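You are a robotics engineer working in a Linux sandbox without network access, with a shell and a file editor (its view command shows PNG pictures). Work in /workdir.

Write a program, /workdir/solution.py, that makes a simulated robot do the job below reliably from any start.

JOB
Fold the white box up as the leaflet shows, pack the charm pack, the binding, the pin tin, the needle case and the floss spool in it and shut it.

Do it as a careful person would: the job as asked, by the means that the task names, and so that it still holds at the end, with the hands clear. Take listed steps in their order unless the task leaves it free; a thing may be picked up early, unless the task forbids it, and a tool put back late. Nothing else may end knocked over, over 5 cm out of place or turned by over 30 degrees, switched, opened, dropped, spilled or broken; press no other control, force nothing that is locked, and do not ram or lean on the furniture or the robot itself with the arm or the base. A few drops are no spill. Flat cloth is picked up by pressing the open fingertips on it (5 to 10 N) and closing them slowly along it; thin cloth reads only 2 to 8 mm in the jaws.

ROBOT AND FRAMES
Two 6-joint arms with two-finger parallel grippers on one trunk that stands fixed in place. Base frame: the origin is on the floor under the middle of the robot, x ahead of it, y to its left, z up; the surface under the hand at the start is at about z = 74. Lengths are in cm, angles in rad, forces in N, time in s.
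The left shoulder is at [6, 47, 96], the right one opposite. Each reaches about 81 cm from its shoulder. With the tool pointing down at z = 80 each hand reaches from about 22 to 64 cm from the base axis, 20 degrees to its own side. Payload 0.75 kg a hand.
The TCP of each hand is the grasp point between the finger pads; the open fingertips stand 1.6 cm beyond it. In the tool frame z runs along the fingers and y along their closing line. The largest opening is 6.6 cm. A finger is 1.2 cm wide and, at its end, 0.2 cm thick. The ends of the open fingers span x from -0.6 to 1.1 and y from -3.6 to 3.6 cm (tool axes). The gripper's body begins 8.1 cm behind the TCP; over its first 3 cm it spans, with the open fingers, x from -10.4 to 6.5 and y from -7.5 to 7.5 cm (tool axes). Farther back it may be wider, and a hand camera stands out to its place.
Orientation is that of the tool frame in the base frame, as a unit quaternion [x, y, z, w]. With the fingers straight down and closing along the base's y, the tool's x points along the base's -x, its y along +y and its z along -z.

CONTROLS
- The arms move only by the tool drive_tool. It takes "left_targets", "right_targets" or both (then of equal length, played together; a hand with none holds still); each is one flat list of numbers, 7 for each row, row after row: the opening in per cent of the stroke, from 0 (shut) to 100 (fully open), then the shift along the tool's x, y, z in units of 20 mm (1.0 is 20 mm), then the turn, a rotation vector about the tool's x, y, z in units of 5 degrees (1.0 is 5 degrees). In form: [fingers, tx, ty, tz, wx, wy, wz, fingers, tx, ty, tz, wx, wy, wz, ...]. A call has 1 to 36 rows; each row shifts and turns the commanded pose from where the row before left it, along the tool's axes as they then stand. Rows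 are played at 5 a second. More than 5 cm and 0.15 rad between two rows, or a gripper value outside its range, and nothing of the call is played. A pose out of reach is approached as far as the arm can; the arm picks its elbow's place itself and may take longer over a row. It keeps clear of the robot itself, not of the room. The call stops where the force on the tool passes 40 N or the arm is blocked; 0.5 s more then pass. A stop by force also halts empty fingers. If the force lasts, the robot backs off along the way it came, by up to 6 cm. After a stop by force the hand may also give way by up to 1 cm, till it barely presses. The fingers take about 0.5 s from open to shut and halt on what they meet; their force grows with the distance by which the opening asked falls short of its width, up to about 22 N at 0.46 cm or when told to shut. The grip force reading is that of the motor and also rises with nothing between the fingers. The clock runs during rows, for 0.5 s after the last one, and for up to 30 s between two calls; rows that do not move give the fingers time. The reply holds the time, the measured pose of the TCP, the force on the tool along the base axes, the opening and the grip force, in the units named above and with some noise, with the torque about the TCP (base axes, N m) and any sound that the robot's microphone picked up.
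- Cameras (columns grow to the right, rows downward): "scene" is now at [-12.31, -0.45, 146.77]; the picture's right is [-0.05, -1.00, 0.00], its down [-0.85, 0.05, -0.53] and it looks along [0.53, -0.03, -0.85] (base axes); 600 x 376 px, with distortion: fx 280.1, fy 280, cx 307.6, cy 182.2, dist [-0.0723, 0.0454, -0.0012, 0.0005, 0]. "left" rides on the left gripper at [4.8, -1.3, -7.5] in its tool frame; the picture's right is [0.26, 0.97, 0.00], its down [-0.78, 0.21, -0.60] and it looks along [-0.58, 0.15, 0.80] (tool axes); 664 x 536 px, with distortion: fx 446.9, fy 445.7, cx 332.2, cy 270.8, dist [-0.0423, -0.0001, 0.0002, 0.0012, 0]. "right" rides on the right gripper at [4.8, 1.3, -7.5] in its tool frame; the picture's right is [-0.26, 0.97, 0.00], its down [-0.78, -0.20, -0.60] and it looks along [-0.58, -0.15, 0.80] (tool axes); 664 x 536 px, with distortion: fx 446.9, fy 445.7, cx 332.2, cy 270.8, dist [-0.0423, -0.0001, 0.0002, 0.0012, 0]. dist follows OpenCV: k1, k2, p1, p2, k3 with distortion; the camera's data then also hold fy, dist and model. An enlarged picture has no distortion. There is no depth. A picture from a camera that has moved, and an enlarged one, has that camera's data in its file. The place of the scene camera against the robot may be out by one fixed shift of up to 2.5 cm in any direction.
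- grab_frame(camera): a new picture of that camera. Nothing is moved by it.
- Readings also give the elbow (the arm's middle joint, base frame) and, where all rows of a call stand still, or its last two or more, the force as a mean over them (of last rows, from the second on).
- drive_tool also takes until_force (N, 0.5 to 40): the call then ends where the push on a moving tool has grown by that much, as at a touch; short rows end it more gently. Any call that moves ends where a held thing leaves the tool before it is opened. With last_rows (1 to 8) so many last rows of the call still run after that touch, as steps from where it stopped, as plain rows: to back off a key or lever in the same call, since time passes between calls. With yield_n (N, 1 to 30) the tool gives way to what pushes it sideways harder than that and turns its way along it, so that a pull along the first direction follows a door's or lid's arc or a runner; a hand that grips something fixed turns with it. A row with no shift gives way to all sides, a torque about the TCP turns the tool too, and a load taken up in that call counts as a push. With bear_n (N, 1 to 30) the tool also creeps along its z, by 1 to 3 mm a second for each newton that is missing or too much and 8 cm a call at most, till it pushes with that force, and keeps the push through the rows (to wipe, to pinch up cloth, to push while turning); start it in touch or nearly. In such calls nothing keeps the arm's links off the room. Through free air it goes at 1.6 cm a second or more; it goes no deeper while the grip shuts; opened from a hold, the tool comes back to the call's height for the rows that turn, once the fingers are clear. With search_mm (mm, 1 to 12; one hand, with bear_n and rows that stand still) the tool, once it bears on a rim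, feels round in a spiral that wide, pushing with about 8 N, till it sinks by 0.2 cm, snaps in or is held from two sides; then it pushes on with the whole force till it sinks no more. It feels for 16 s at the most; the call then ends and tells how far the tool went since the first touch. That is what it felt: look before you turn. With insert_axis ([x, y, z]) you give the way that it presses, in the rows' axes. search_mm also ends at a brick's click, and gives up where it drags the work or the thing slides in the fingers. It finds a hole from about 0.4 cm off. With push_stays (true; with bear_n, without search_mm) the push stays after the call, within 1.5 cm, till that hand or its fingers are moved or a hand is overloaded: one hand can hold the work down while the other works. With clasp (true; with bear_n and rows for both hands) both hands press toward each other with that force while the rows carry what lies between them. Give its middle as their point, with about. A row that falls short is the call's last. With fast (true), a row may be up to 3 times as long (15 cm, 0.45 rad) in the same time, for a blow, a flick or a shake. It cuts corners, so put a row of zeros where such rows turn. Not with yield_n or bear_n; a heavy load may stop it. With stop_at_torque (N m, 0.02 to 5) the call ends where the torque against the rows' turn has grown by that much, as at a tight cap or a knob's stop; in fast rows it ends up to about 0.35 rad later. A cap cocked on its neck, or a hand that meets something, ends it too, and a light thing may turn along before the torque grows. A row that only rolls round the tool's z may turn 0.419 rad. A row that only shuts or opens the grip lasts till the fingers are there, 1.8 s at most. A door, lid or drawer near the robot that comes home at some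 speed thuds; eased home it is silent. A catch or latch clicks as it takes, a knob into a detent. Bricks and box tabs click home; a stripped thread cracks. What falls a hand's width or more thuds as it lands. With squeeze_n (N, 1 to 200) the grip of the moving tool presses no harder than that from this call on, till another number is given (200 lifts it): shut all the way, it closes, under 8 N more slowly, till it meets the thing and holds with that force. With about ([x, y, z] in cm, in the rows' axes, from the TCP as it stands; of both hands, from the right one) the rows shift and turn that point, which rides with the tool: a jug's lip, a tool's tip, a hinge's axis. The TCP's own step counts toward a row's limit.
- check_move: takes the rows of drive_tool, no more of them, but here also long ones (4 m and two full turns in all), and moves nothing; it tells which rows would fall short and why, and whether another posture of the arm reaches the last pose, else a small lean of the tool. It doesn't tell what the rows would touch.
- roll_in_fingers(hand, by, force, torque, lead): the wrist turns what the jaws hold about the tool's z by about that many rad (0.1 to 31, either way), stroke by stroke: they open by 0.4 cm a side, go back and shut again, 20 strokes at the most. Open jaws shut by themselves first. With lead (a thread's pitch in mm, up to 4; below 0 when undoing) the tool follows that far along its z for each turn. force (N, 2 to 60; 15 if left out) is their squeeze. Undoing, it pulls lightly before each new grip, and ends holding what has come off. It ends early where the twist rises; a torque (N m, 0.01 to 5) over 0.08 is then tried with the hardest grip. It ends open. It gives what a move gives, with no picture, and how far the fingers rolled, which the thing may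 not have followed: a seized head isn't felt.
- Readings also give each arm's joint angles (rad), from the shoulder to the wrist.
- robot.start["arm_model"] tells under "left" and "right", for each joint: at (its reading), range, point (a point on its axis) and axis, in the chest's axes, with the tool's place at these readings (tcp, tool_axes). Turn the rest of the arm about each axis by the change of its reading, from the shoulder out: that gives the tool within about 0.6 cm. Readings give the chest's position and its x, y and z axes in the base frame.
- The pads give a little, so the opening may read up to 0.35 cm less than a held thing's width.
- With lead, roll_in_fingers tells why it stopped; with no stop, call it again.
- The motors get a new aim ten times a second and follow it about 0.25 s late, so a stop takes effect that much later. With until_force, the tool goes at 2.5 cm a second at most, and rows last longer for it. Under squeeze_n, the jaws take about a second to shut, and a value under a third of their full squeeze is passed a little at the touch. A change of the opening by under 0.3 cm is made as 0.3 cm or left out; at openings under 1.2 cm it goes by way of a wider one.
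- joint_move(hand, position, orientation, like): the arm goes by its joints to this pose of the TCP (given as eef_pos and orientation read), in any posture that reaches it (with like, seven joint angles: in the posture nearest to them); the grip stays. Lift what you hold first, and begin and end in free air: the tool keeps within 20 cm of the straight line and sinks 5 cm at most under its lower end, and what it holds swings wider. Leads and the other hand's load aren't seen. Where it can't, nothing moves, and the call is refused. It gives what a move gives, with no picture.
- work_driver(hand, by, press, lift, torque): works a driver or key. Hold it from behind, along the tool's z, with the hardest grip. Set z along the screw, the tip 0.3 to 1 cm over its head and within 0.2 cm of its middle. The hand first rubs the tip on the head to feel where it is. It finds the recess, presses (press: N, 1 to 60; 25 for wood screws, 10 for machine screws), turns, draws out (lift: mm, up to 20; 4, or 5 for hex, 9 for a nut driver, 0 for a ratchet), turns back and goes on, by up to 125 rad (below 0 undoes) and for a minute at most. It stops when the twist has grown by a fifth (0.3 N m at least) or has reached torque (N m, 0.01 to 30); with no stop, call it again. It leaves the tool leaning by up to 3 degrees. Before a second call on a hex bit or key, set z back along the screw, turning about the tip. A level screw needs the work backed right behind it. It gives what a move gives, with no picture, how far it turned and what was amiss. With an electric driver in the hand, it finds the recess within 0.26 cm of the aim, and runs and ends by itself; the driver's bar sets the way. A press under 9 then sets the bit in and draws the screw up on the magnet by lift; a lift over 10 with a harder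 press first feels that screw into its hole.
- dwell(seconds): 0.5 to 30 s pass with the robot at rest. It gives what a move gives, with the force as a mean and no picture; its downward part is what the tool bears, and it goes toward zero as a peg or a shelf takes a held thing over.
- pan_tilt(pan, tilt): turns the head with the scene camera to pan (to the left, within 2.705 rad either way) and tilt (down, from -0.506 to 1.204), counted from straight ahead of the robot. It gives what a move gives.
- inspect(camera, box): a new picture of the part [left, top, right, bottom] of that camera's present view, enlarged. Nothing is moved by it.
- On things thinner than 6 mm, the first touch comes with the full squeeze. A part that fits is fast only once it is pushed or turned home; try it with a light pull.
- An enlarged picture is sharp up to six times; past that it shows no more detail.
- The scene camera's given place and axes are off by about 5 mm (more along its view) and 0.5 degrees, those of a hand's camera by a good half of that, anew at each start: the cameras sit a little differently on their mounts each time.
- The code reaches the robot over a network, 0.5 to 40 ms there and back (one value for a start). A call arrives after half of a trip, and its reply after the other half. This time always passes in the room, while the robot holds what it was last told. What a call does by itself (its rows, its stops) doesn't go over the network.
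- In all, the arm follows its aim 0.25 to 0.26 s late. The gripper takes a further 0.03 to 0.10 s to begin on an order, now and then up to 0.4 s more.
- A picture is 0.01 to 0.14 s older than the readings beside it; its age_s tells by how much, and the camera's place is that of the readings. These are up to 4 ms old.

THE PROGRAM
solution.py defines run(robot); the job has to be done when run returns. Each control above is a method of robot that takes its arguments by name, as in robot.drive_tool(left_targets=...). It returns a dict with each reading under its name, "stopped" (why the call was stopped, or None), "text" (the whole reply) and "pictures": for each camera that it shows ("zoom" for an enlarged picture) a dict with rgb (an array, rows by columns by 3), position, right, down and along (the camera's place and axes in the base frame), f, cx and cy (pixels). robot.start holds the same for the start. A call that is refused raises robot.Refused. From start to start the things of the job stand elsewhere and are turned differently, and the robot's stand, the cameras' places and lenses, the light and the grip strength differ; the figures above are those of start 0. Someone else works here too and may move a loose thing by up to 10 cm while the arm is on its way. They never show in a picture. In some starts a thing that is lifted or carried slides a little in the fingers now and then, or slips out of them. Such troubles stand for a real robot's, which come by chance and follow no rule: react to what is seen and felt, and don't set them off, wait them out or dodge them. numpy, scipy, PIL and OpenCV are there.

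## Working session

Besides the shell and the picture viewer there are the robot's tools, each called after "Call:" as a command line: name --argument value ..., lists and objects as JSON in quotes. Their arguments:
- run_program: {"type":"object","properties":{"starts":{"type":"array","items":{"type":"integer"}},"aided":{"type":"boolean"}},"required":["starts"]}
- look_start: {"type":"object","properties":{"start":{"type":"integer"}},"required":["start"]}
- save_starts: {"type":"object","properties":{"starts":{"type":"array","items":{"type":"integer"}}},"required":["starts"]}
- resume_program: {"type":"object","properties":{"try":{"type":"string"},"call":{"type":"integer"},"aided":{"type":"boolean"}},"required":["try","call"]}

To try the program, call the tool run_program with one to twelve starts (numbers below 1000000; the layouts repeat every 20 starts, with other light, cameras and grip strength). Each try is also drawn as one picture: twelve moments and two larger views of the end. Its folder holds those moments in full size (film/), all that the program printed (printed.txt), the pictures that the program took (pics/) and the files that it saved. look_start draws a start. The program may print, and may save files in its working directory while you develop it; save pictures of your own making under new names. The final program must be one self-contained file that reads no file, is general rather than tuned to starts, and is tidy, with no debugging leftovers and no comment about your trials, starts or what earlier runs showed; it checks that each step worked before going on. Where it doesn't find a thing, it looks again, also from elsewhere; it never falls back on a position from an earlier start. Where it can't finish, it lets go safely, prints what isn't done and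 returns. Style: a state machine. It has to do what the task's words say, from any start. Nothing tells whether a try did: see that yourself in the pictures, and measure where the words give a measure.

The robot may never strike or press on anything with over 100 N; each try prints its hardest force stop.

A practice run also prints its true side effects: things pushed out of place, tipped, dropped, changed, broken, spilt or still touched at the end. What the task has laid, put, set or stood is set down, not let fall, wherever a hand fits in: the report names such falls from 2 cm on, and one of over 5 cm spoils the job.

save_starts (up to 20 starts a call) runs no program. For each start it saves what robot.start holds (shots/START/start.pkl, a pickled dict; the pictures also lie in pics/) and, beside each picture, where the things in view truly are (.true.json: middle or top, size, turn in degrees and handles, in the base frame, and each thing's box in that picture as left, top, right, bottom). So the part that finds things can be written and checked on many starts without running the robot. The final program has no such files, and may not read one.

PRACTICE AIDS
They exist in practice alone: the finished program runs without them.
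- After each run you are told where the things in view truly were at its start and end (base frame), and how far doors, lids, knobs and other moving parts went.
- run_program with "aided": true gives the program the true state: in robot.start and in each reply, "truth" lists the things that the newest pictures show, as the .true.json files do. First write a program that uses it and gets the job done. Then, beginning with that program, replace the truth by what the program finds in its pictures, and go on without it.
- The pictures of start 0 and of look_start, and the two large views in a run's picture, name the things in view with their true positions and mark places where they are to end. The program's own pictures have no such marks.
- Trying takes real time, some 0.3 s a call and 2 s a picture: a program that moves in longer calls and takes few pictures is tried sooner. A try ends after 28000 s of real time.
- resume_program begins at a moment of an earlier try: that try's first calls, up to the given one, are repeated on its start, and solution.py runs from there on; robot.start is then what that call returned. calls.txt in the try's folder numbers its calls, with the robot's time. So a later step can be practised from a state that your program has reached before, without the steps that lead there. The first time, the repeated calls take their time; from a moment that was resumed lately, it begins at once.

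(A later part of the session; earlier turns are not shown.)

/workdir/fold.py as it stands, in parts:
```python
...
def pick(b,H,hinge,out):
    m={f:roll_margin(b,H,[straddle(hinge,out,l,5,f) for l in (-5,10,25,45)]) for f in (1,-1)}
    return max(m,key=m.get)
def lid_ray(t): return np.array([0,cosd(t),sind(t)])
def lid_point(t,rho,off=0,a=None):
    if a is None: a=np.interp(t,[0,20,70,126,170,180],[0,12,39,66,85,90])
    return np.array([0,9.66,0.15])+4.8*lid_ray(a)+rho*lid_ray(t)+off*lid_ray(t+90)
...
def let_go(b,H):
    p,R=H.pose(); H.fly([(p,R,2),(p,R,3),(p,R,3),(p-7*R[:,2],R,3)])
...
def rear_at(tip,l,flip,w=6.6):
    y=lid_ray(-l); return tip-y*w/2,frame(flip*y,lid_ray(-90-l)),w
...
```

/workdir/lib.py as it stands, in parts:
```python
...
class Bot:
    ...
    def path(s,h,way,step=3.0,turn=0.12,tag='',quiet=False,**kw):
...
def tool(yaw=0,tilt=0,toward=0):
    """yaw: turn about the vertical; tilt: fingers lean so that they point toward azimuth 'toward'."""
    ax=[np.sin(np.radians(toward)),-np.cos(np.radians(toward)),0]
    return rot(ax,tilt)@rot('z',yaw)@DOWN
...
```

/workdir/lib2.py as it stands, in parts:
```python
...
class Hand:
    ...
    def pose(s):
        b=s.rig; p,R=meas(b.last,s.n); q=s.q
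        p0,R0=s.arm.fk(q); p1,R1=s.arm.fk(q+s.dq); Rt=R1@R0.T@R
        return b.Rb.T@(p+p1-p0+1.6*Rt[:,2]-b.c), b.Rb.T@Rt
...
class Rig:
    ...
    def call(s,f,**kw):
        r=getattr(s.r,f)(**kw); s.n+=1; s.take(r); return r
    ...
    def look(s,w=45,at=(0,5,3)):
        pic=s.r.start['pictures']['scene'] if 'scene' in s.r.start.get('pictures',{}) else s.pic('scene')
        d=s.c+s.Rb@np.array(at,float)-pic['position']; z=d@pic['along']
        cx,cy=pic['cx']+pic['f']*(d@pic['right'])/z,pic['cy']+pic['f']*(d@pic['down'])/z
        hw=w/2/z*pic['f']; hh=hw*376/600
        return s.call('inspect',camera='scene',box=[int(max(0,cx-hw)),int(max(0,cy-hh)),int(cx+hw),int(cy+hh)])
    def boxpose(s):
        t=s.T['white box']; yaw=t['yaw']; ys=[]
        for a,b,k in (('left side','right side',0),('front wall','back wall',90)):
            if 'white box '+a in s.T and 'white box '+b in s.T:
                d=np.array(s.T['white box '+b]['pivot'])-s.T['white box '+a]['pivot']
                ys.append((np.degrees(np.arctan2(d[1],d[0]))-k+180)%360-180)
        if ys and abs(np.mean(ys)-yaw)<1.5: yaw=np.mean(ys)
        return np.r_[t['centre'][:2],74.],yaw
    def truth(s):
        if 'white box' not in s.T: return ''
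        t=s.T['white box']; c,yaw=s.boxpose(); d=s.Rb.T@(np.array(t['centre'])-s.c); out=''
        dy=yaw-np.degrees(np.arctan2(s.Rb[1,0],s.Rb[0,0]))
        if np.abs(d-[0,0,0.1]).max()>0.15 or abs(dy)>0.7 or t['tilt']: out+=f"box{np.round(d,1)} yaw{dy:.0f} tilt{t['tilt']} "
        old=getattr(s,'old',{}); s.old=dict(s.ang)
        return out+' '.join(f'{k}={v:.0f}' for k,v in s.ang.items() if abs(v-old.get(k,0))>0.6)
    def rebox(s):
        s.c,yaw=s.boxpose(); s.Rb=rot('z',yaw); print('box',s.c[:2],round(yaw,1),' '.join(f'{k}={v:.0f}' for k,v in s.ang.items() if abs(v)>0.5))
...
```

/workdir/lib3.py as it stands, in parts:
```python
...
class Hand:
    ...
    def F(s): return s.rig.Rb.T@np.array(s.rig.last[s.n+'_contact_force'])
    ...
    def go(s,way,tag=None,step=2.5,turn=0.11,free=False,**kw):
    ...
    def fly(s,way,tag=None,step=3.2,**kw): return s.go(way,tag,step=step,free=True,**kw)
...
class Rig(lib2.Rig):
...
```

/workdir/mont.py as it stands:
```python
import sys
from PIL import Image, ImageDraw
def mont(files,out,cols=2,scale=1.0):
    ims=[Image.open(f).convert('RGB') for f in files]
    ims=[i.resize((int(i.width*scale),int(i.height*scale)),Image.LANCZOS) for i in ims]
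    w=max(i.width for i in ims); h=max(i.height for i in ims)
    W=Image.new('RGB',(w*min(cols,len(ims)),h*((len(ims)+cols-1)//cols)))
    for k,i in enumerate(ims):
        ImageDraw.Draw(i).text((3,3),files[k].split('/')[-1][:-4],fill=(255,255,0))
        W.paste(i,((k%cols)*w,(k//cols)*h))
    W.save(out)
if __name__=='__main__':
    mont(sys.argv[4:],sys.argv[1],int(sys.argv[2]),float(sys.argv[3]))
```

Call:
resume_program --try "047_start0" --call 563 --aided true

```text
start 0: the program ran to its end; ended at 960 s after 46 calls; force stops 1, the hardest at 43 N; side effects: kit box lid is still touched; kit box flap is still touched; picture: runs/049_start0/film.png
truly, at the start (base frame, cm): white box middle [43.1, 22.2, 74.1], turned -6.0 degrees; charm pack middle [52.4, -8.8, 75.7], turned -86.0 degrees; white box inside top [43.1, 22.4, 74.3], turned -6.0 degrees; binding middle [47.4, -16.4, 75.9], turned -90.0 degrees; pin tin middle [42.4, -8.4, 75.7], turned -90.0 degrees; needle case middle [33.4, -10.0, 75.6], turned -96.0 degrees; floss spool middle [37.9, -16.9, 76.0], turned -90.0 degrees; white box left side middle [31.6, 23.5, 74.1], turned to 0.0 degrees (shut 90.0, open 0.0); white box front wall middle [41.8, 10.2, 74.1], turned to -0.0 degrees (shut 90.0, open 0.0); white box wall top middle [41.5, 7.5, 74.1], turned to -0.0 degrees (shut 90.0, open 0.0); white box left front ear middle [30.3, 11.3, 74.1], turned to -0.0 degrees (shut 90.0, open 0.0); white box back wall middle [44.5, 34.2, 74.1], turned to -0.0 degrees (shut 90.0, open 0.0); white box right side middle [54.6, 20.9, 74.1], turned to 0.0 degrees (shut 90.0, open 0.0); white box inner wall middle [41.2, 4.8, 74.1], turned to 0.0 degrees (shut 90.0, open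 0.0); white box left back ear middle [33.0, 35.4, 74.1], turned to 0.0 degrees (shut 90.0, open 0.0); white box right front ear middle [53.2, 8.8, 74.1], turned to -0.0 degrees (shut 90.0, open 0.0)
truly, at the end (base frame, cm): white box middle [33.8, 7.3, 74.1], turned -16.0 degrees; charm pack middle [52.4, -9.0, 75.7], turned -85.0 degrees; white box inside top [33.8, 7.5, 74.3], turned -16.0 degrees; binding middle [47.5, -16.5, 75.9], turned -89.0 degrees; pin tin middle [42.4, -8.6, 75.7], turned -89.0 degrees; needle case middle [33.4, -10.2, 75.6], turned -95.0 degrees; floss spool middle [38.0, -17.1, 76.0], turned -89.0 degrees; white box lid flap middle [33.9, 7.8, 95.4], turned to 77.1 degrees (shut 90.0, open 0.0); white box lid middle [35.4, 13.1, 87.4], turned to 22.5 degrees (shut 90.0, open 0.0); white box left lid wing middle [26.9, 13.6, 87.0], turned to 101.5 degrees (shut 90.0, open 0.0); white box right lid wing middle [43.3, 9.0, 86.9], turned to 88.8 degrees (shut 90.0, open 0.0); white box wall top middle [31.3, -1.7, 79.0], turned to 79.7 degrees (shut 90.0, open 0.0); white box back wall middle [36.4, 16.6, 76.6], turned to 90.6 degrees (shut 90.0, open 0.0); white box right side middle [42.6, 4.8, 76.6], turned to 88.8 degrees (shut 90.0, open 0.0); white box left side middle [24.9, 9.8, 76.6], turned to 88.8 degrees (shut 90.0, open 0.0); white box right back ear middle [42.5, 14.4, 76.6], turned to 92.5 degrees (shut 90.0, open 0.0)
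truly, parts that move: white box left side turns from 90 (shut) to 0 (open) degrees: 0 at the start, 0 to 88.8 on the way, 88.8 at the end; white box front wall turns from 90 (shut) to 0 (open) degrees: -0 at the start, -0 to 90.3 on the way, 89.5 at the end; white box wall top turns from 90 (shut) to 0 (open) degrees: -0 at the start, -0 to 80.2 on the way, 79.7 at the end; white box left front ear turns from 90 (shut) to 0 (open) degrees: -0 at the start, -0 to 89.8 on the way, 89.6 at the end; white box back wall turns from 90 (shut) to 0 (open) degrees: -0 at the start, -0.6 to 90.6 on the way, 90.6 at the end; white box right side turns from 90 (shut) to 0 (open) degrees: 0 at the start, 0 to 88.8 on the way, 88.8 at the end; white box inner wall turns from 90 (shut) to 0 (open) degrees: 0 at the start, 0 to 100.4 on the way, 99.3 at the end; white box left back ear turns from 90 (shut) to 0 (open) degrees: 0 at the start, 0 to 90.2 on the way, 90.2 at the end
box [38.5 11.5] -21.8 Wt=80 Fw=90 Iw=99 LF=90 LW=102 Tk=87 Ls=89 Rs=89
box [38.4 11.7] -21.9 Wt=80 Fw=90 Iw=100 LF=90 LW=102 Tk=87 Ls=89 Rs=89 LB=86 RB=86
box [34.7 12.1] -16.7 Wt=80 Fw=90 Iw=99 LF=90 LW=102 Tk=87 Ls=89 Rs=89 LB=86 RB=86
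[577] hold r p=[-2.9 -9.2  3. ] e=[0.13 0.07 0.01] [-0.  -0.1  0.4] F=[ -2 -13   1] w=0.86 g=22.4 | Iw=100 Rs=89 LB=86 RB=86
box [34.7 12. ] -16.4 Wt=80 Fw=90 Iw=100 LF=90 LW=102 Tk=87 Ls=89 Rs=89 LB=86 RB=86
[582] tuck l p=[ 0.1 32.9  2.5] e=[ 0.06  0.21 -0.1 ] [ 0.2 -0.1  0.1] F=[1 2 4] w=0.2 g=22.1 | Tk=92 RW=89
[583] lift l p=[ 0.1 24.4 17.9] e=[ 0.07  0.63 -0.04] [ 0.6 -0.1  0.3] F=[-8  4  1] w=0.2 g=22.1 | Tk=76 Lid=26
[585] down l p=[ 0.  31.3  9.7] e=[0.   0.65 0.05] [0.7 0.2 0.1] F=[1 1 4] w=0.2 g=21.9 | Tk=78 Lid=13
[586] off l p=[-0.  30.  15.5] e=[-0.03  0.13 -0.11] [ 0.5 -0.   0. ] F=[ 0  1 -5] w=3.99 g=0.0 | Lid=8
box [34.8 12. ] -16.2 Wt=80 Fw=90 Iw=100 LF=90 LW=102 Tk=78 Ls=89 Lid=8 Rs=89 LB=86 RB=86 RW=89
MARK 588
[590] under l p=[-0.1 28.2  2.1] e=[-0.11 -0.17 -0.22] [-0.3 -0.1 -0.4] F=[ 6  4 -6] w=6.6 g=0.1 | 
[591] push l p=[-0.1 21.8 16.3] e=[-0.09  0.31 -0.17] [0.3 0.6 0.2] F=[ 5  4 -4] w=6.6 g=0.0 | Lid=26
[594] push l p=[ 0.1 10.6 21. ] e=[ 0.09  0.4  -0.16] [1. 0. 0.] F=[-1  2 -4] w=6.6 g=0.0 | Lid=29
[597] push l p=[ 0.2  2.1 19.3] e=[ 0.2  0.4 -0.4] [1.4 0.3 0.4] F=[-7  3  0] w=6.6 g=0.0 | Lid=28
MARK 599
[603] free l p=[ 0.2  2.1 19.3] e=[ 0.25  0.37 -0.41] [1.4 0.2 0.4] F=[-5  4  0] w=6.6 g=0.1 | box[ 0.2 -4.6  0.2] yaw0 tilt0 Iw=99 Lid=22 LB=88 RB=88 Bw=74
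[604] push l p=[ 0.3 -2.2 17.8] e=[0.31 0.62 0.96] [ 1.1 -0.6  0.9] F=[-13   9  19] w=6.63 g=0.6 | box[ 0.2 -4.6  0.1] yaw0 tilt0 Tk=76 Lid=18 LB=90 RB=90 Bw=91
   STOP stopped in row 5 (left hand): the force on the tool passed its limit at 43 N (the readings
[607] push l p=[ 0.5 -3.5 17.1] e=[0.46 2.44 3.73] [-0.9 -1.2  1.3] F=[ 4 -4  6] w=6.6 g=0.1 | box[ 0.4 -4.8  0.1] yaw0 tilt0 Tk=77 Lid=22 RB=93
```

```bash
cd /workdir; python3 mont.py v/a.png 3 0.75 $(ls runs/049_start0/pics/*zoom.png | tail -6)
```

```text
(no output)
```

View /workdir/v/a.png

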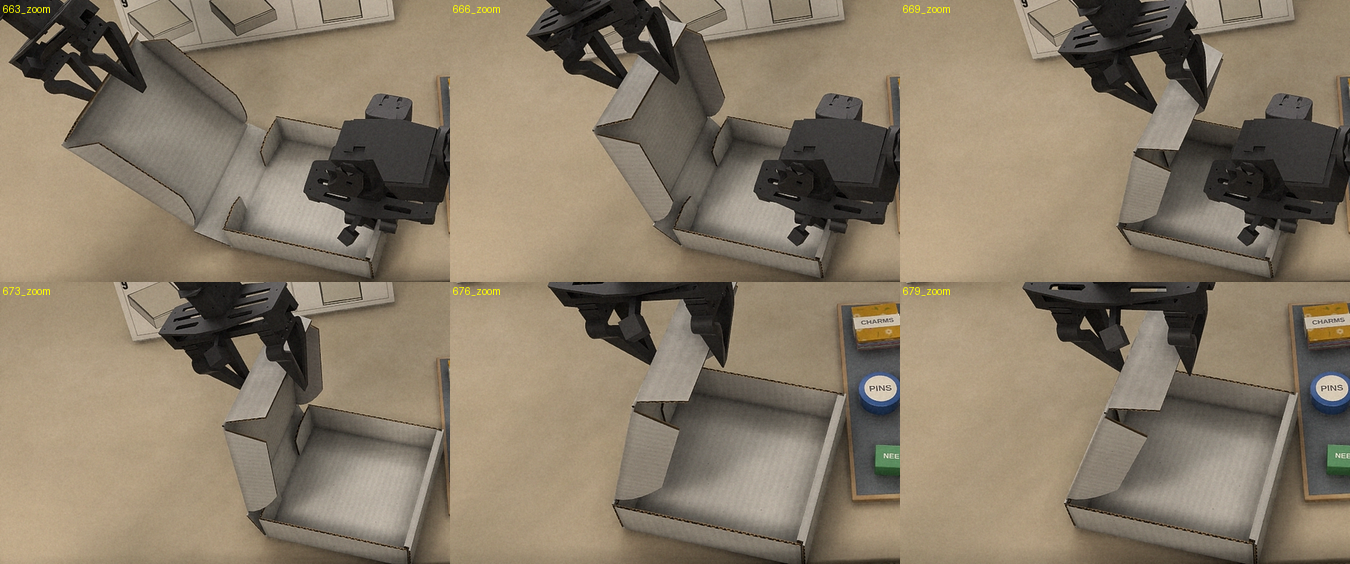

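```bash
cd /workdir; cat > solution.py <<'E'
import sys; sys.path.insert(0,'/workdir')
from fold import *
def run(robot):
    b=Rig(robot,resume=588); L,R=b.L,b.R; b.look(55,(0,15,0)); b.rebox()
    R.g=0
    f=pick(b,L,(0,32.6,0),V)
    t0=b.ang['Bw']+b.ang['Lid']
    def P(t,off=0):
        l=np.interp(t,[50,120,170],[40,15,0]); a=np.interp(t,[0,20,70,118,180],[0,12,44,75,90])
        return rear_at(lid_point(t,18.14,-0.15-off,a)-1.8*lid_ray(max(t,50)),l,f)
    p,Q,w=P(t0,0.8); L.fly((p+4*V+8*UP,Q,w)); L.fly([(p+4*V,Q,w),(p,Q,w)],'under')
    for t in range(20,131,10):
        L.go([P(x) for x in np.linspace(t-10,t,4)[1:]]); b.look(40,(-5,10,5)); T=b.T
        print(t,L.F.round(),L.w,'Lid',b.ang['Lid'],'Bw',b.ang['Bw'],'Tk',b.ang['Tk'],'LB',b.ang['LB'],'RB',b.ang['RB'],'tilt',T['white box']['tilt'],'hinge',(b.Rb.T@(T['white box lid']['pivot']-b.c)).round(1))
    print('MARK',b.n)
E
```

```text
(no output)
```

Call:
resume_program --try "049_start0" --call 588 --aided true

```text
start 0: the program crashed; ended at 943 s after 3 calls; force stops 0; side effects: kit box front is still touched; kit box inner is still touched; picture: runs/050_start0/film.png
truly, at the start (base frame, cm): white box middle [43.1, 22.2, 74.1], turned -6.0 degrees; charm pack middle [52.4, -8.8, 75.7], turned -86.0 degrees; white box inside top [43.1, 22.4, 74.3], turned -6.0 degrees; binding middle [47.4, -16.4, 75.9], turned -90.0 degrees; pin tin middle [42.4, -8.4, 75.7], turned -90.0 degrees; needle case middle [33.4, -10.0, 75.6], turned -96.0 degrees; floss spool middle [37.9, -16.9, 76.0], turned -90.0 degrees; white box left side middle [31.6, 23.5, 74.1], turned to 0.0 degrees (shut 90.0, open 0.0); white box front wall middle [41.8, 10.2, 74.1], turned to -0.0 degrees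 (shut 90.0, open 0.0); white box wall top middle [41.5, 7.5, 74.1], turned to -0.0 degrees (shut 90.0, open 0.0); white box left front ear middle [30.3, 11.3, 74.1], turned to -0.0 degrees (shut 90.0, open 0.0); white box back wall middle [44.5, 34.2, 74.1], turned to -0.0 degrees (shut 90.0, open 0.0); white box right side middle [54.6, 20.9, 74.1], turned to 0.0 degrees (shut 90.0, open 0.0); white box inner wall middle [41.2, 4.8, 74.1], turned to 0.0 degrees (shut 90.0, open 0.0); white box left back ear middle [33.0, 35.4, 74.1], turned to 0.0 degrees (shut 90.0, open 0.0); white box right front ear middle [53.2, 8.8, 74.1], turned to -0.0 degrees (shut 90.0, open 0.0)
truly, at the end (base frame, cm): white box middle [34.8, 12.1, 74.2], turned -16.0 degrees; charm pack middle [52.4, -8.8, 75.7], turned -86.0 degrees; white box inside top [34.9, 12.2, 74.3], turned -16.0 degrees; binding middle [47.4, -16.4, 75.9], turned -90.0 degrees; needle case middle [33.4, -10.0, 75.6], turned -96.0 degrees; white box wall top middle [32.2, 3.1, 79.0], turned to 80.1 degrees (shut 90.0, open 0.0); white box inner wall middle [32.3, 3.4, 76.7], turned to 100.4 degrees (shut 90.0, open 0.0); white box front wall middle [32.1, 2.8, 76.6], turned to 90.0 degrees (shut 90.0, open 0.0); white box lid flap middle [43.7, 43.1, 80.6], turned to 78.1 degrees (shut 90.0, open 0.0); white box left side middle [26.0, 14.6, 76.6], turned to 88.8 degrees (shut 90.0, open 0.0); white box right side middle [43.6, 9.5, 76.6], turned to 88.8 degrees (shut 90.0, open 0.0); white box lid middle [41.3, 34.5, 76.6], turned to 7.8 degrees (shut 90.0, open 0.0); white box left lid wing middle [33.2, 36.7, 78.5], turned to 101.6 degrees (shut 90.0, open 0.0); white box right lid wing middle [49.6,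 32.0, 78.5], turned to 88.8 degrees (shut 90.0, open 0.0); white box left back ear middle [31.2, 23.0, 76.6], turned to 86.2 degrees (shut 90.0, open 0.0); white box right back ear middle [43.7, 19.4, 76.6], turned to 85.9 degrees (shut 90.0, open 0.0)
truly, parts that move: white box left side turns from 90 (shut) to 0 (open) degrees: 0 at the start, 0 to 88.8 on the way, 88.8 at the end; white box front wall turns from 90 (shut) to 0 (open) degrees: -0 at the start, -0 to 90.1 on the way, 90 at the end; white box wall top turns from 90 (shut) to 0 (open) degrees: -0 at the start, -0 to 80.2 on the way, 80.1 at the end; white box left front ear turns from 90 (shut) to 0 (open) degrees: -0 at the start, -0 to 89.6 on the way, 89.6 at the end; white box back wall turns from 90 (shut) to 0 (open) degrees: -0 at the start, -0.6 to 0.1 on the way, 0.1 at the end; white box right side turns from 90 (shut) to 0 (open) degrees: 0 at the start, 0 to 88.8 on the way, 88.8 at the end; white box inner wall turns from 90 (shut) to 0 (open) degrees: 0 at the start, 0 to 100.4 on the way, 100.4 at the end; white box left back ear turns from 90 (shut) to 0 (open) degrees: 0 at the start, 0 to 86.3 on the way, 86.2 at the end
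box [34.8 12.1] -16.2 Wt=80 LF=90 Iw=100 Fw=90 Tk=78 Ls=89 Rs=89 Lid=8 LW=102 RW=89 LB=86
Traceback (most recent call last):
  File "solution.py", line 7, in run
    t0=b.ang['Bw']+b.ang['Lid']
       ~~~~~^^^^^^
KeyError: 'Bw'
```

```bash
cd /workdir; cat >> fold.py <<'E'
def bw(b):
    c,yaw=b.boxpose(); d=rot('z',yaw).T@(np.array(b.T['white box lid']['pivot'])-c)
    b.ang['Bw']=np.degrees(np.arctan2(d[2]-0.15,d[1]-9.66)); return round(b.ang['Bw'])
E
sed -i "s/t0=b.ang\['Bw'\]/t0=bw(b)/; s/'Bw',b.ang\['Bw'\]/'Bw',bw(b)/; s/b.ang\['RB'\]/b.ang.get('RB')/" solution.py
```

```text
(no output)
```

Call:
resume_program --try "049_start0" --call 588 --aided true

```text
start 0: the program ran to its end; ended at 960 s after 41 calls; force stops 0; side effects: kit box front is still touched; kit box inner is still touched; kit box lid is still touched; picture: runs/051_start0/film.png
truly, at the start (base frame, cm): white box middle [43.1, 22.2, 74.1], turned -6.0 degrees; charm pack middle [52.4, -8.8, 75.7], turned -86.0 degrees; white box inside top [43.1, 22.4, 74.3], turned -6.0 degrees; binding middle [47.4, -16.4, 75.9], turned -90.0 degrees; pin tin middle [42.4, -8.4, 75.7], turned -90.0 degrees; needle case middle [33.4, -10.0, 75.6], turned -96.0 degrees; floss spool middle [37.9, -16.9, 76.0], turned -90.0 degrees; white box left side middle [31.6, 23.5, 74.1], turned to 0.0 degrees (shut 90.0, open 0.0); white box front wall middle [41.8, 10.2, 74.1], turned to -0.0 degrees (shut 90.0, open 0.0); white box wall top middle [41.5, 7.5, 74.1], turned to -0.0 degrees (shut 90.0, open 0.0); white box left front ear middle [30.3, 11.3, 74.1], turned to -0.0 degrees (shut 90.0, open 0.0); white box back wall middle [44.5, 34.2, 74.1], turned to -0.0 degrees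 (shut 90.0, open 0.0); white box right side middle [54.6, 20.9, 74.1], turned to 0.0 degrees (shut 90.0, open 0.0); white box inner wall middle [41.2, 4.8, 74.1], turned to 0.0 degrees (shut 90.0, open 0.0); white box left back ear middle [33.0, 35.4, 74.1], turned to 0.0 degrees (shut 90.0, open 0.0); white box right front ear middle [53.2, 8.8, 74.1], turned to -0.0 degrees (shut 90.0, open 0.0)
truly, at the end (base frame, cm): white box middle [34.9, 12.1, 74.1], turned -16.0 degrees; charm pack middle [52.4, -8.8, 75.7], turned -86.0 degrees; white box inside top [35.0, 12.2, 74.3], turned -16.0 degrees; binding middle [47.4, -16.4, 75.9], turned -90.0 degrees; needle case middle [33.4, -10.0, 75.6], turned -96.0 degrees; white box lid flap middle [34.1, 9.3, 93.0], turned to 78.1 degrees (shut 90.0, open 0.0); white box left front ear middle [26.3, 4.9, 76.6], turned to 89.6 degrees (shut 90.0, open 0.0); white box wall top middle [32.3, 3.1, 79.0], turned to 80.0 degrees (shut 90.0, open 0.0); white box inner wall middle [32.4, 3.4, 76.7], turned to 100.4 degrees (shut 90.0, open 0.0); white box front wall middle [32.2, 2.8, 76.6], turned to 89.7 degrees (shut 90.0, open 0.0); white box lid middle [36.1, 16.2, 86.4], turned to 35.1 degrees (shut 90.0, open 0.0); white box left side middle [26.1, 14.7, 76.6], turned to 88.8 degrees (shut 90.0, open 0.0); white box left lid wing middle [27.7, 16.9, 85.6], turned to 101.5 degrees (shut 90.0, open 0.0); white box right lid wing middle [44.0, 12.1, 85.6], turned to 88.8 degrees (shut 90.0, open 0.0); white box right side middle [43.8, 9.5, 76.6], turned to 88.8 degrees (shut 90.0, open 0.0); white box left back ear middle [31.3, 22.8, 76.6], turned to 90.0 degrees (shut 90.0, open 0.0)
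truly, parts that move: white box left side turns from 90 (shut) to 0 (open) degrees: 0 at the start, 0 to 88.8 on the way, 88.8 at the end; white box front wall turns from 90 (shut) to 0 (open) degrees: -0 at the start, -0 to 90.5 on the way, 89.7 at the end; white box wall top turns from 90 (shut) to 0 (open) degrees: -0 at the start, -0 to 80.1 on the way, 80 at the end; white box left front ear turns from 90 (shut) to 0 (open) degrees: -0 at the start, -0 to 90 on the way, 89.6 at the end; white box back wall turns from 90 (shut) to 0 (open) degrees: -0 at the start, -0 to 38.7 on the way, 38.7 at the end; white box right side turns from 90 (shut) to 0 (open) degrees: 0 at the start, 0 to 88.8 on the way, 88.8 at the end; white box inner wall turns from 90 (shut) to 0 (open) degrees: 0 at the start, 0 to 100.4 on the way, 100.4 at the end; white box left back ear turns from 90 (shut) to 0 (open) degrees: 0 at the start, 0 to 90 on the way, 90 at the end
box [34.8 12.1] -16.2 Wt=80 LF=90 Iw=100 Fw=90 Tk=78 Ls=89 Rs=89 Lid=8 LW=102 RW=89 LB=86 RB=86
[593] under l p=[-0.1 28.4  4.5] e=[-0.08 -0.21 -0.1 ] [-0.4  0.3 -0.4] F=[ 7  4 -6] w=6.6 g=0.1 | RB=86 Bw=5
20 [ 6.  3. -5.] 6.6 Lid 11.4 Bw 9 Tk 78.1 LB 86.2 RB 85.9 tilt 0 hinge [ 0.  14.4  0.9]
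30 [ 7.  3. -4.] 6.6 Lid 16.5 Bw 15 Tk 78.1 LB 86.2 RB 85.9 tilt 0 hinge [ 0.  14.3  1.4]
40 [ 7.  4. -4.] 6.6 Lid 21.4 Bw 20 Tk 78.1 LB 86.2 RB 85.9 tilt 0 hinge [ 0.1 14.2  1.8]
50 [ 6.  4. -4.] 6.6 Lid 26.5 Bw 26 Tk 78.1 LB 86.2 RB 85.9 tilt 1 hinge [ 0.1 14.1  2.3]
60 [-1.  1. -5.] 6.6 Lid 28.8 Bw 34 Tk 78.1 LB 86.2 RB 85.9 tilt 1 hinge [ 0.1 13.8  2.9]
70 [-0.  2. -5.] 6.6 Lid 30.6 Bw 41 Tk 78.1 LB 86.2 RB 85.9 tilt 1 hinge [ 0.2 13.4  3.4]
80 [ 0.  1. -4.] 6.6 Lid 30.7 Bw 49 Tk 78.1 LB 86.2 RB 85.9 tilt 0 hinge [ 0.1 12.8  3.8]
90 [-8.  3. -0.] 6.6 Lid 31.1 Bw 58 Tk 78.1 LB 86.8 RB 85.9 tilt 0 hinge [ 0.2 12.2  4.2]
100 [-7.  4. -2.] 6.6 Lid 31.0 Bw 67 Tk 78.1 LB 87.6 RB 85.9 tilt 0 hinge [ 0.2 11.6  4.6]
110 [-8.  5.  0.] 6.6 Lid 30.7 Bw 77 Tk 78.1 LB 88.4 RB 85.9 tilt 0 hinge [ 0.2 10.8  4.8]
120 [-6.  4. -0.] 6.6 Lid 30.0 Bw 86 Tk 78.1 LB 89.3 RB 85.9 tilt 0 hinge [ 0.2 10.1  4.9]
130 [-7.  6.  0.] 6.6 Lid 35.1 Bw 91 Tk 78.1 LB 90.0 RB 85.9 tilt 0 hinge [0.1 9.6 4.9]
MARK 629
```

```bash
cd /workdir; cat >> fold.py <<'E'
def ridge_pose(t,flip,w=3.0,up=0,back=0):
    l=np.interp(t,[120,170],[20,-20]); C=lid_point(t,18.29,-0.15,min(90,t-30))+back*V+up*UP
    tip=C-1.9*lid_ray(t)
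    return rear_at(tip,l,flip,w)
E
cat > solution.py <<'E'
import sys; sys.path.insert(0,'/workdir')
from fold import *
def run(robot):
    b=Rig(robot,resume=629); L,R=b.L,b.R; b.look(55,(0,15,0)); b.rebox()
    R.g=0
    f=pick(b,L,(0,32.6,0),V)
    def show(t):
        b.look(40,(0,0,5)); print(t,L.pose()[0].round(1),L.F.round(),L.w,'Bw',bw(b),b.truth())
    for w in (5,4,3): L.go(ridge_pose(126,f,w)); show(w)
    let_go(b,R); R.fly(((-5,-30,14),tool(0,20,90))); show('free')
    ts=[126,135,145,155,162,166,169,172,175]
    for a,c in zip(ts[:-1],ts[1:]):
        r=L.go([ridge_pose(t,f) for t in np.linspace(a,c,5)[1:]]); show(c)
        if r['stopped'] or L.F[2]>18: return
    print('MARK',b.n)
    for t in (175,178,180): L.go(ridge_pose(t,f,5)); show(t)
    p,Q,w=ridge_pose(180,f,5); L.go([(p,Q,w,-10*UP)]*5,'press'); b.call('dwell',seconds=3); show('pressed')
    print('MARK',b.n)
    L.go((p+0.5*UP,Q,w)); show('ease'); L.fly((p+15*UP+10*V,Q,w)); show('off'); b.rebox()
E
```

```text
(no output)
```

Call:
resume_program --try "051_start0" --call 629 --aided true

```text
start 0: the program ran to its end; ended at 991 s after 59 calls; force stops 0; side effects: kit box flap is still touched; picture: runs/052_start0/film.png
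truly, at the start (base frame, cm): white box middle [43.1, 22.2, 74.1], turned -6.0 degrees; charm pack middle [52.4, -8.8, 75.7], turned -86.0 degrees; white box inside top [43.1, 22.4, 74.3], turned -6.0 degrees; binding middle [47.4, -16.4, 75.9], turned -90.0 degrees; pin tin middle [42.4, -8.4, 75.7], turned -90.0 degrees; needle case middle [33.4, -10.0, 75.6], turned -96.0 degrees; floss spool middle [37.9, -16.9, 76.0], turned -90.0 degrees; white box left side middle [31.6, 23.5, 74.1], turned to 0.0 degrees (shut 90.0, open 0.0); white box front wall middle [41.8, 10.2, 74.1], turned to -0.0 degrees (shut 90.0, open 0.0); white box wall top middle [41.5, 7.5, 74.1], turned to -0.0 degrees (shut 90.0, open 0.0); white box left front ear middle [30.3, 11.3, 74.1], turned to -0.0 degrees (shut 90.0, open 0.0); white box back wall middle [44.5, 34.2, 74.1], turned to -0.0 degrees (shut 90.0, open 0.0); white box right side middle [54.6, 20.9, 74.1], turned to 0.0 degrees (shut 90.0, open 0.0); white box inner wall middle [41.2, 4.8, 74.1], turned to 0.0 degrees (shut 90.0, open 0.0); white box left back ear middle [33.0, 35.4, 74.1], turned to 0.0 degrees (shut 90.0, open 0.0); white box right front ear middle [53.2, 8.8, 74.1], turned to -0.0 degrees (shut 90.0, open 0.0)
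truly, at the end (base frame, cm): white box middle [34.5, 14.6, 74.1], turned -7.0 degrees; charm pack middle [52.4, -8.8, 75.7], turned -86.0 degrees; white box inside top [34.5, 14.8, 74.3], turned -7.0 degrees; binding middle [47.4, -16.4, 75.9], turned -90.0 degrees; pin tin middle [42.4, -8.4, 75.7], turned -90.0 degrees; needle case middle [33.4, -10.0, 75.6], turned -96.0 degrees; floss spool middle [37.9, -16.9, 76.0], turned -90.0 degrees; white box lid flap middle [34.6, 15.9, 94.0], turned to 71.9 degrees (shut 90.0, open 0.0); white box lid middle [35.4, 22.1, 86.4], turned to 58.1 degrees (shut 90.0, open 0.0); white box right lid wing middle [43.9, 19.3, 85.7], turned to 88.7 degrees (shut 90.0, open 0.0); white box left lid wing middle [26.9, 21.4, 85.8], turned to 101.3 degrees (shut 90.0, open 0.0); white box wall top middle [33.4, 5.3, 79.0], turned to 79.9 degrees (shut 90.0, open 0.0); white box inner wall middle [33.4, 5.7, 76.7], turned to 99.1 degrees (shut 90.0, open 0.0); white box front wall middle [33.4, 5.0, 76.6], turned to 89.5 degrees (shut 90.0, open 0.0); white box right side middle [43.6, 13.5, 76.6], turned to 89.0 degrees (shut 90.0, open 0.0); white box left front ear middle [27.2, 6.1, 76.6], turned to 89.6 degrees (shut 90.0, open 0.0)
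truly, parts that move: white box left side turns from 90 (shut) to 0 (open) degrees: 0 at the start, 0 to 89 on the way, 89 at the end; white box front wall turns from 90 (shut) to 0 (open) degrees: -0 at the start, -0 to 90.5 on the way, 89.5 at the end; white box wall top turns from 90 (shut) to 0 (open) degrees: -0 at the start, -0 to 80.1 on the way, 79.9 at the end; white box left front ear turns from 90 (shut) to 0 (open) degrees: -0 at the start, -0 to 89.7 on the way, 89.6 at the end; white box back wall turns from 90 (shut) to 0 (open) degrees: -0 at the start, -0 to 90.5 on the way, 90.4 at the end; white box right side turns from 90 (shut) to 0 (open) degrees: 0 at the start, 0 to 89 on the way, 89 at the end; white box inner wall turns from 90 (shut) to 0 (open) degrees: 0 at the start, 0 to 100.4 on the way, 99.1 at the end; white box left back ear turns from 90 (shut) to 0 (open) degrees: 0 at the start, 0 to 90 on the way, 89.9 at the end
box [34.9 12.1] -16.6 Tk=78 LF=90 Wt=80 Iw=100 Fw=90 Lid=35 Ls=89 LW=102 RW=89 Rs=89 LB=90 Bw=90
5 [ 0.1 -2.4 18.5] [ 9. -6.  0.] 5.02 Bw 91 Bw=91
4 [ 0.1 -2.1 18.5] [ 8. -5. -0.] 4.03 Bw 91 
3 [-0.  -1.7 18.4] [10. -5.  1.] 3.04 Bw 91 
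free [ 0.  -1.9 19.3] [-0. -0.  3.] 3.04 Bw 90 box[-1.  -1.   0.1] yaw11 tilt0 Tk=71 Iw=99 Lid=33
135 [ 0.1 -3.6 16.7] [-6.  4.  1.] 3.04 Bw 90 box[-1.1 -0.9  0.1] yaw11 tilt0 Tk=93 Lid=43
145 [ 0.1 -5.5 14.3] [-8.  7. -0.] 2.97 Bw 90 box[-1.3 -0.9  0.1] yaw11 tilt0 Lid=53
155 [ 0.1 -6.9 11.6] [-7.  8.  0.] 3.0 Bw 90 box[-1.5 -0.9  0.1] yaw10 tilt0 Tk=91 Lid=63
162 [ 0.2 -7.6  9.7] [-8.  9.  2.] 2.97 Bw 91 box[-1.5 -0.8  0.1] yaw10 tilt0 Tk=89 Lid=70 Bw=91
166 [ 0.2 -7.9  8.4] [-8.  9.  1.] 2.97 Bw 91 box[-1.5 -0.8  0.1] yaw10 tilt0 Tk=88 Lid=74
169 [ 0.2 -8.1  7.6] [-10.  11.   3.] 3.0 Bw 91 box[-1.5 -0.8  0.1] yaw10 tilt0 Tk=86 Lid=77
172 [ 0.3 -8.3  7.5] [-10.  11.   9.] 3.1 Bw 91 box[-1.4 -0.8  0.1] yaw10 tilt0 Tk=84
175 [ 0.5 -8.5  7.2] [-5.  7. 14.] 3.14 Bw 91 box[-1.3 -0.9  0.1] yaw10 tilt0 Tk=78 Lid=78
MARK 669
175 [ 0.3 -9.1  5.6] [-9. 12.  3.] 5.05 Bw 91 box[-1.5 -0.6  0.1] yaw9 tilt0 Tk=63 Lid=83
178 [ 0.3 -9.3  4.8] [-9. 11.  5.] 5.08 Bw 90 box[-1.5 -0.6  0.1] yaw9 tilt0 Tk=49 Lid=85 Bw=90
180 [ 0.4 -9.4  4.5] [-6.  7.  8.] 5.08 Bw 90 box[-1.4 -0.7  0.1] yaw9 tilt0 Tk=41 Lid=86
[679] press l p=[ 0.4 -9.5  4.5] e=[ 0.4  -0.38  0.21] [-0.9  0.   0.6] F=[ 6 -4 19] w=5.18 g=3.2 | box[-1.4 -0.7  0.1] yaw9 tilt0 Tk=38
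pressed [ 0.4 -9.5  4.4] [ 5. -2. 17.] 5.18 Bw 91 box[-1.4 -0.7  0.1] yaw9 tilt0 Fw=90 Bw=91
MARK 682
ease [ 0.3 -9.5  4.8] [-2.  3. -0.] 5.05 Bw 91 box[-1.4 -0.7  0.1] yaw9 tilt0 Tk=48 Fw=90 Lid=85
off [ 0.   0.5 18.8] [ 9. -7. -0.] 5.05 Bw 61 box[-1.1  2.3  0.1] yaw10 tilt0 Tk=72 Lid=58 Bw=61
box [34.5 14.6] -7.0 Tk=72 LF=90 Wt=80 Iw=99 Fw=90 Lid=58 Ls=89 LW=101 RW=89 Rs=89 LB=90 Bw=61
```

```bash
cd /workdir; python3 mont.py v/a.png 3 0.75 $(ls runs/052_start0/pics/*zoom.png | sed -n '4p;5p;7p;9p;11p;13p;14p;17p;19p')
```

```text
(no output)
```

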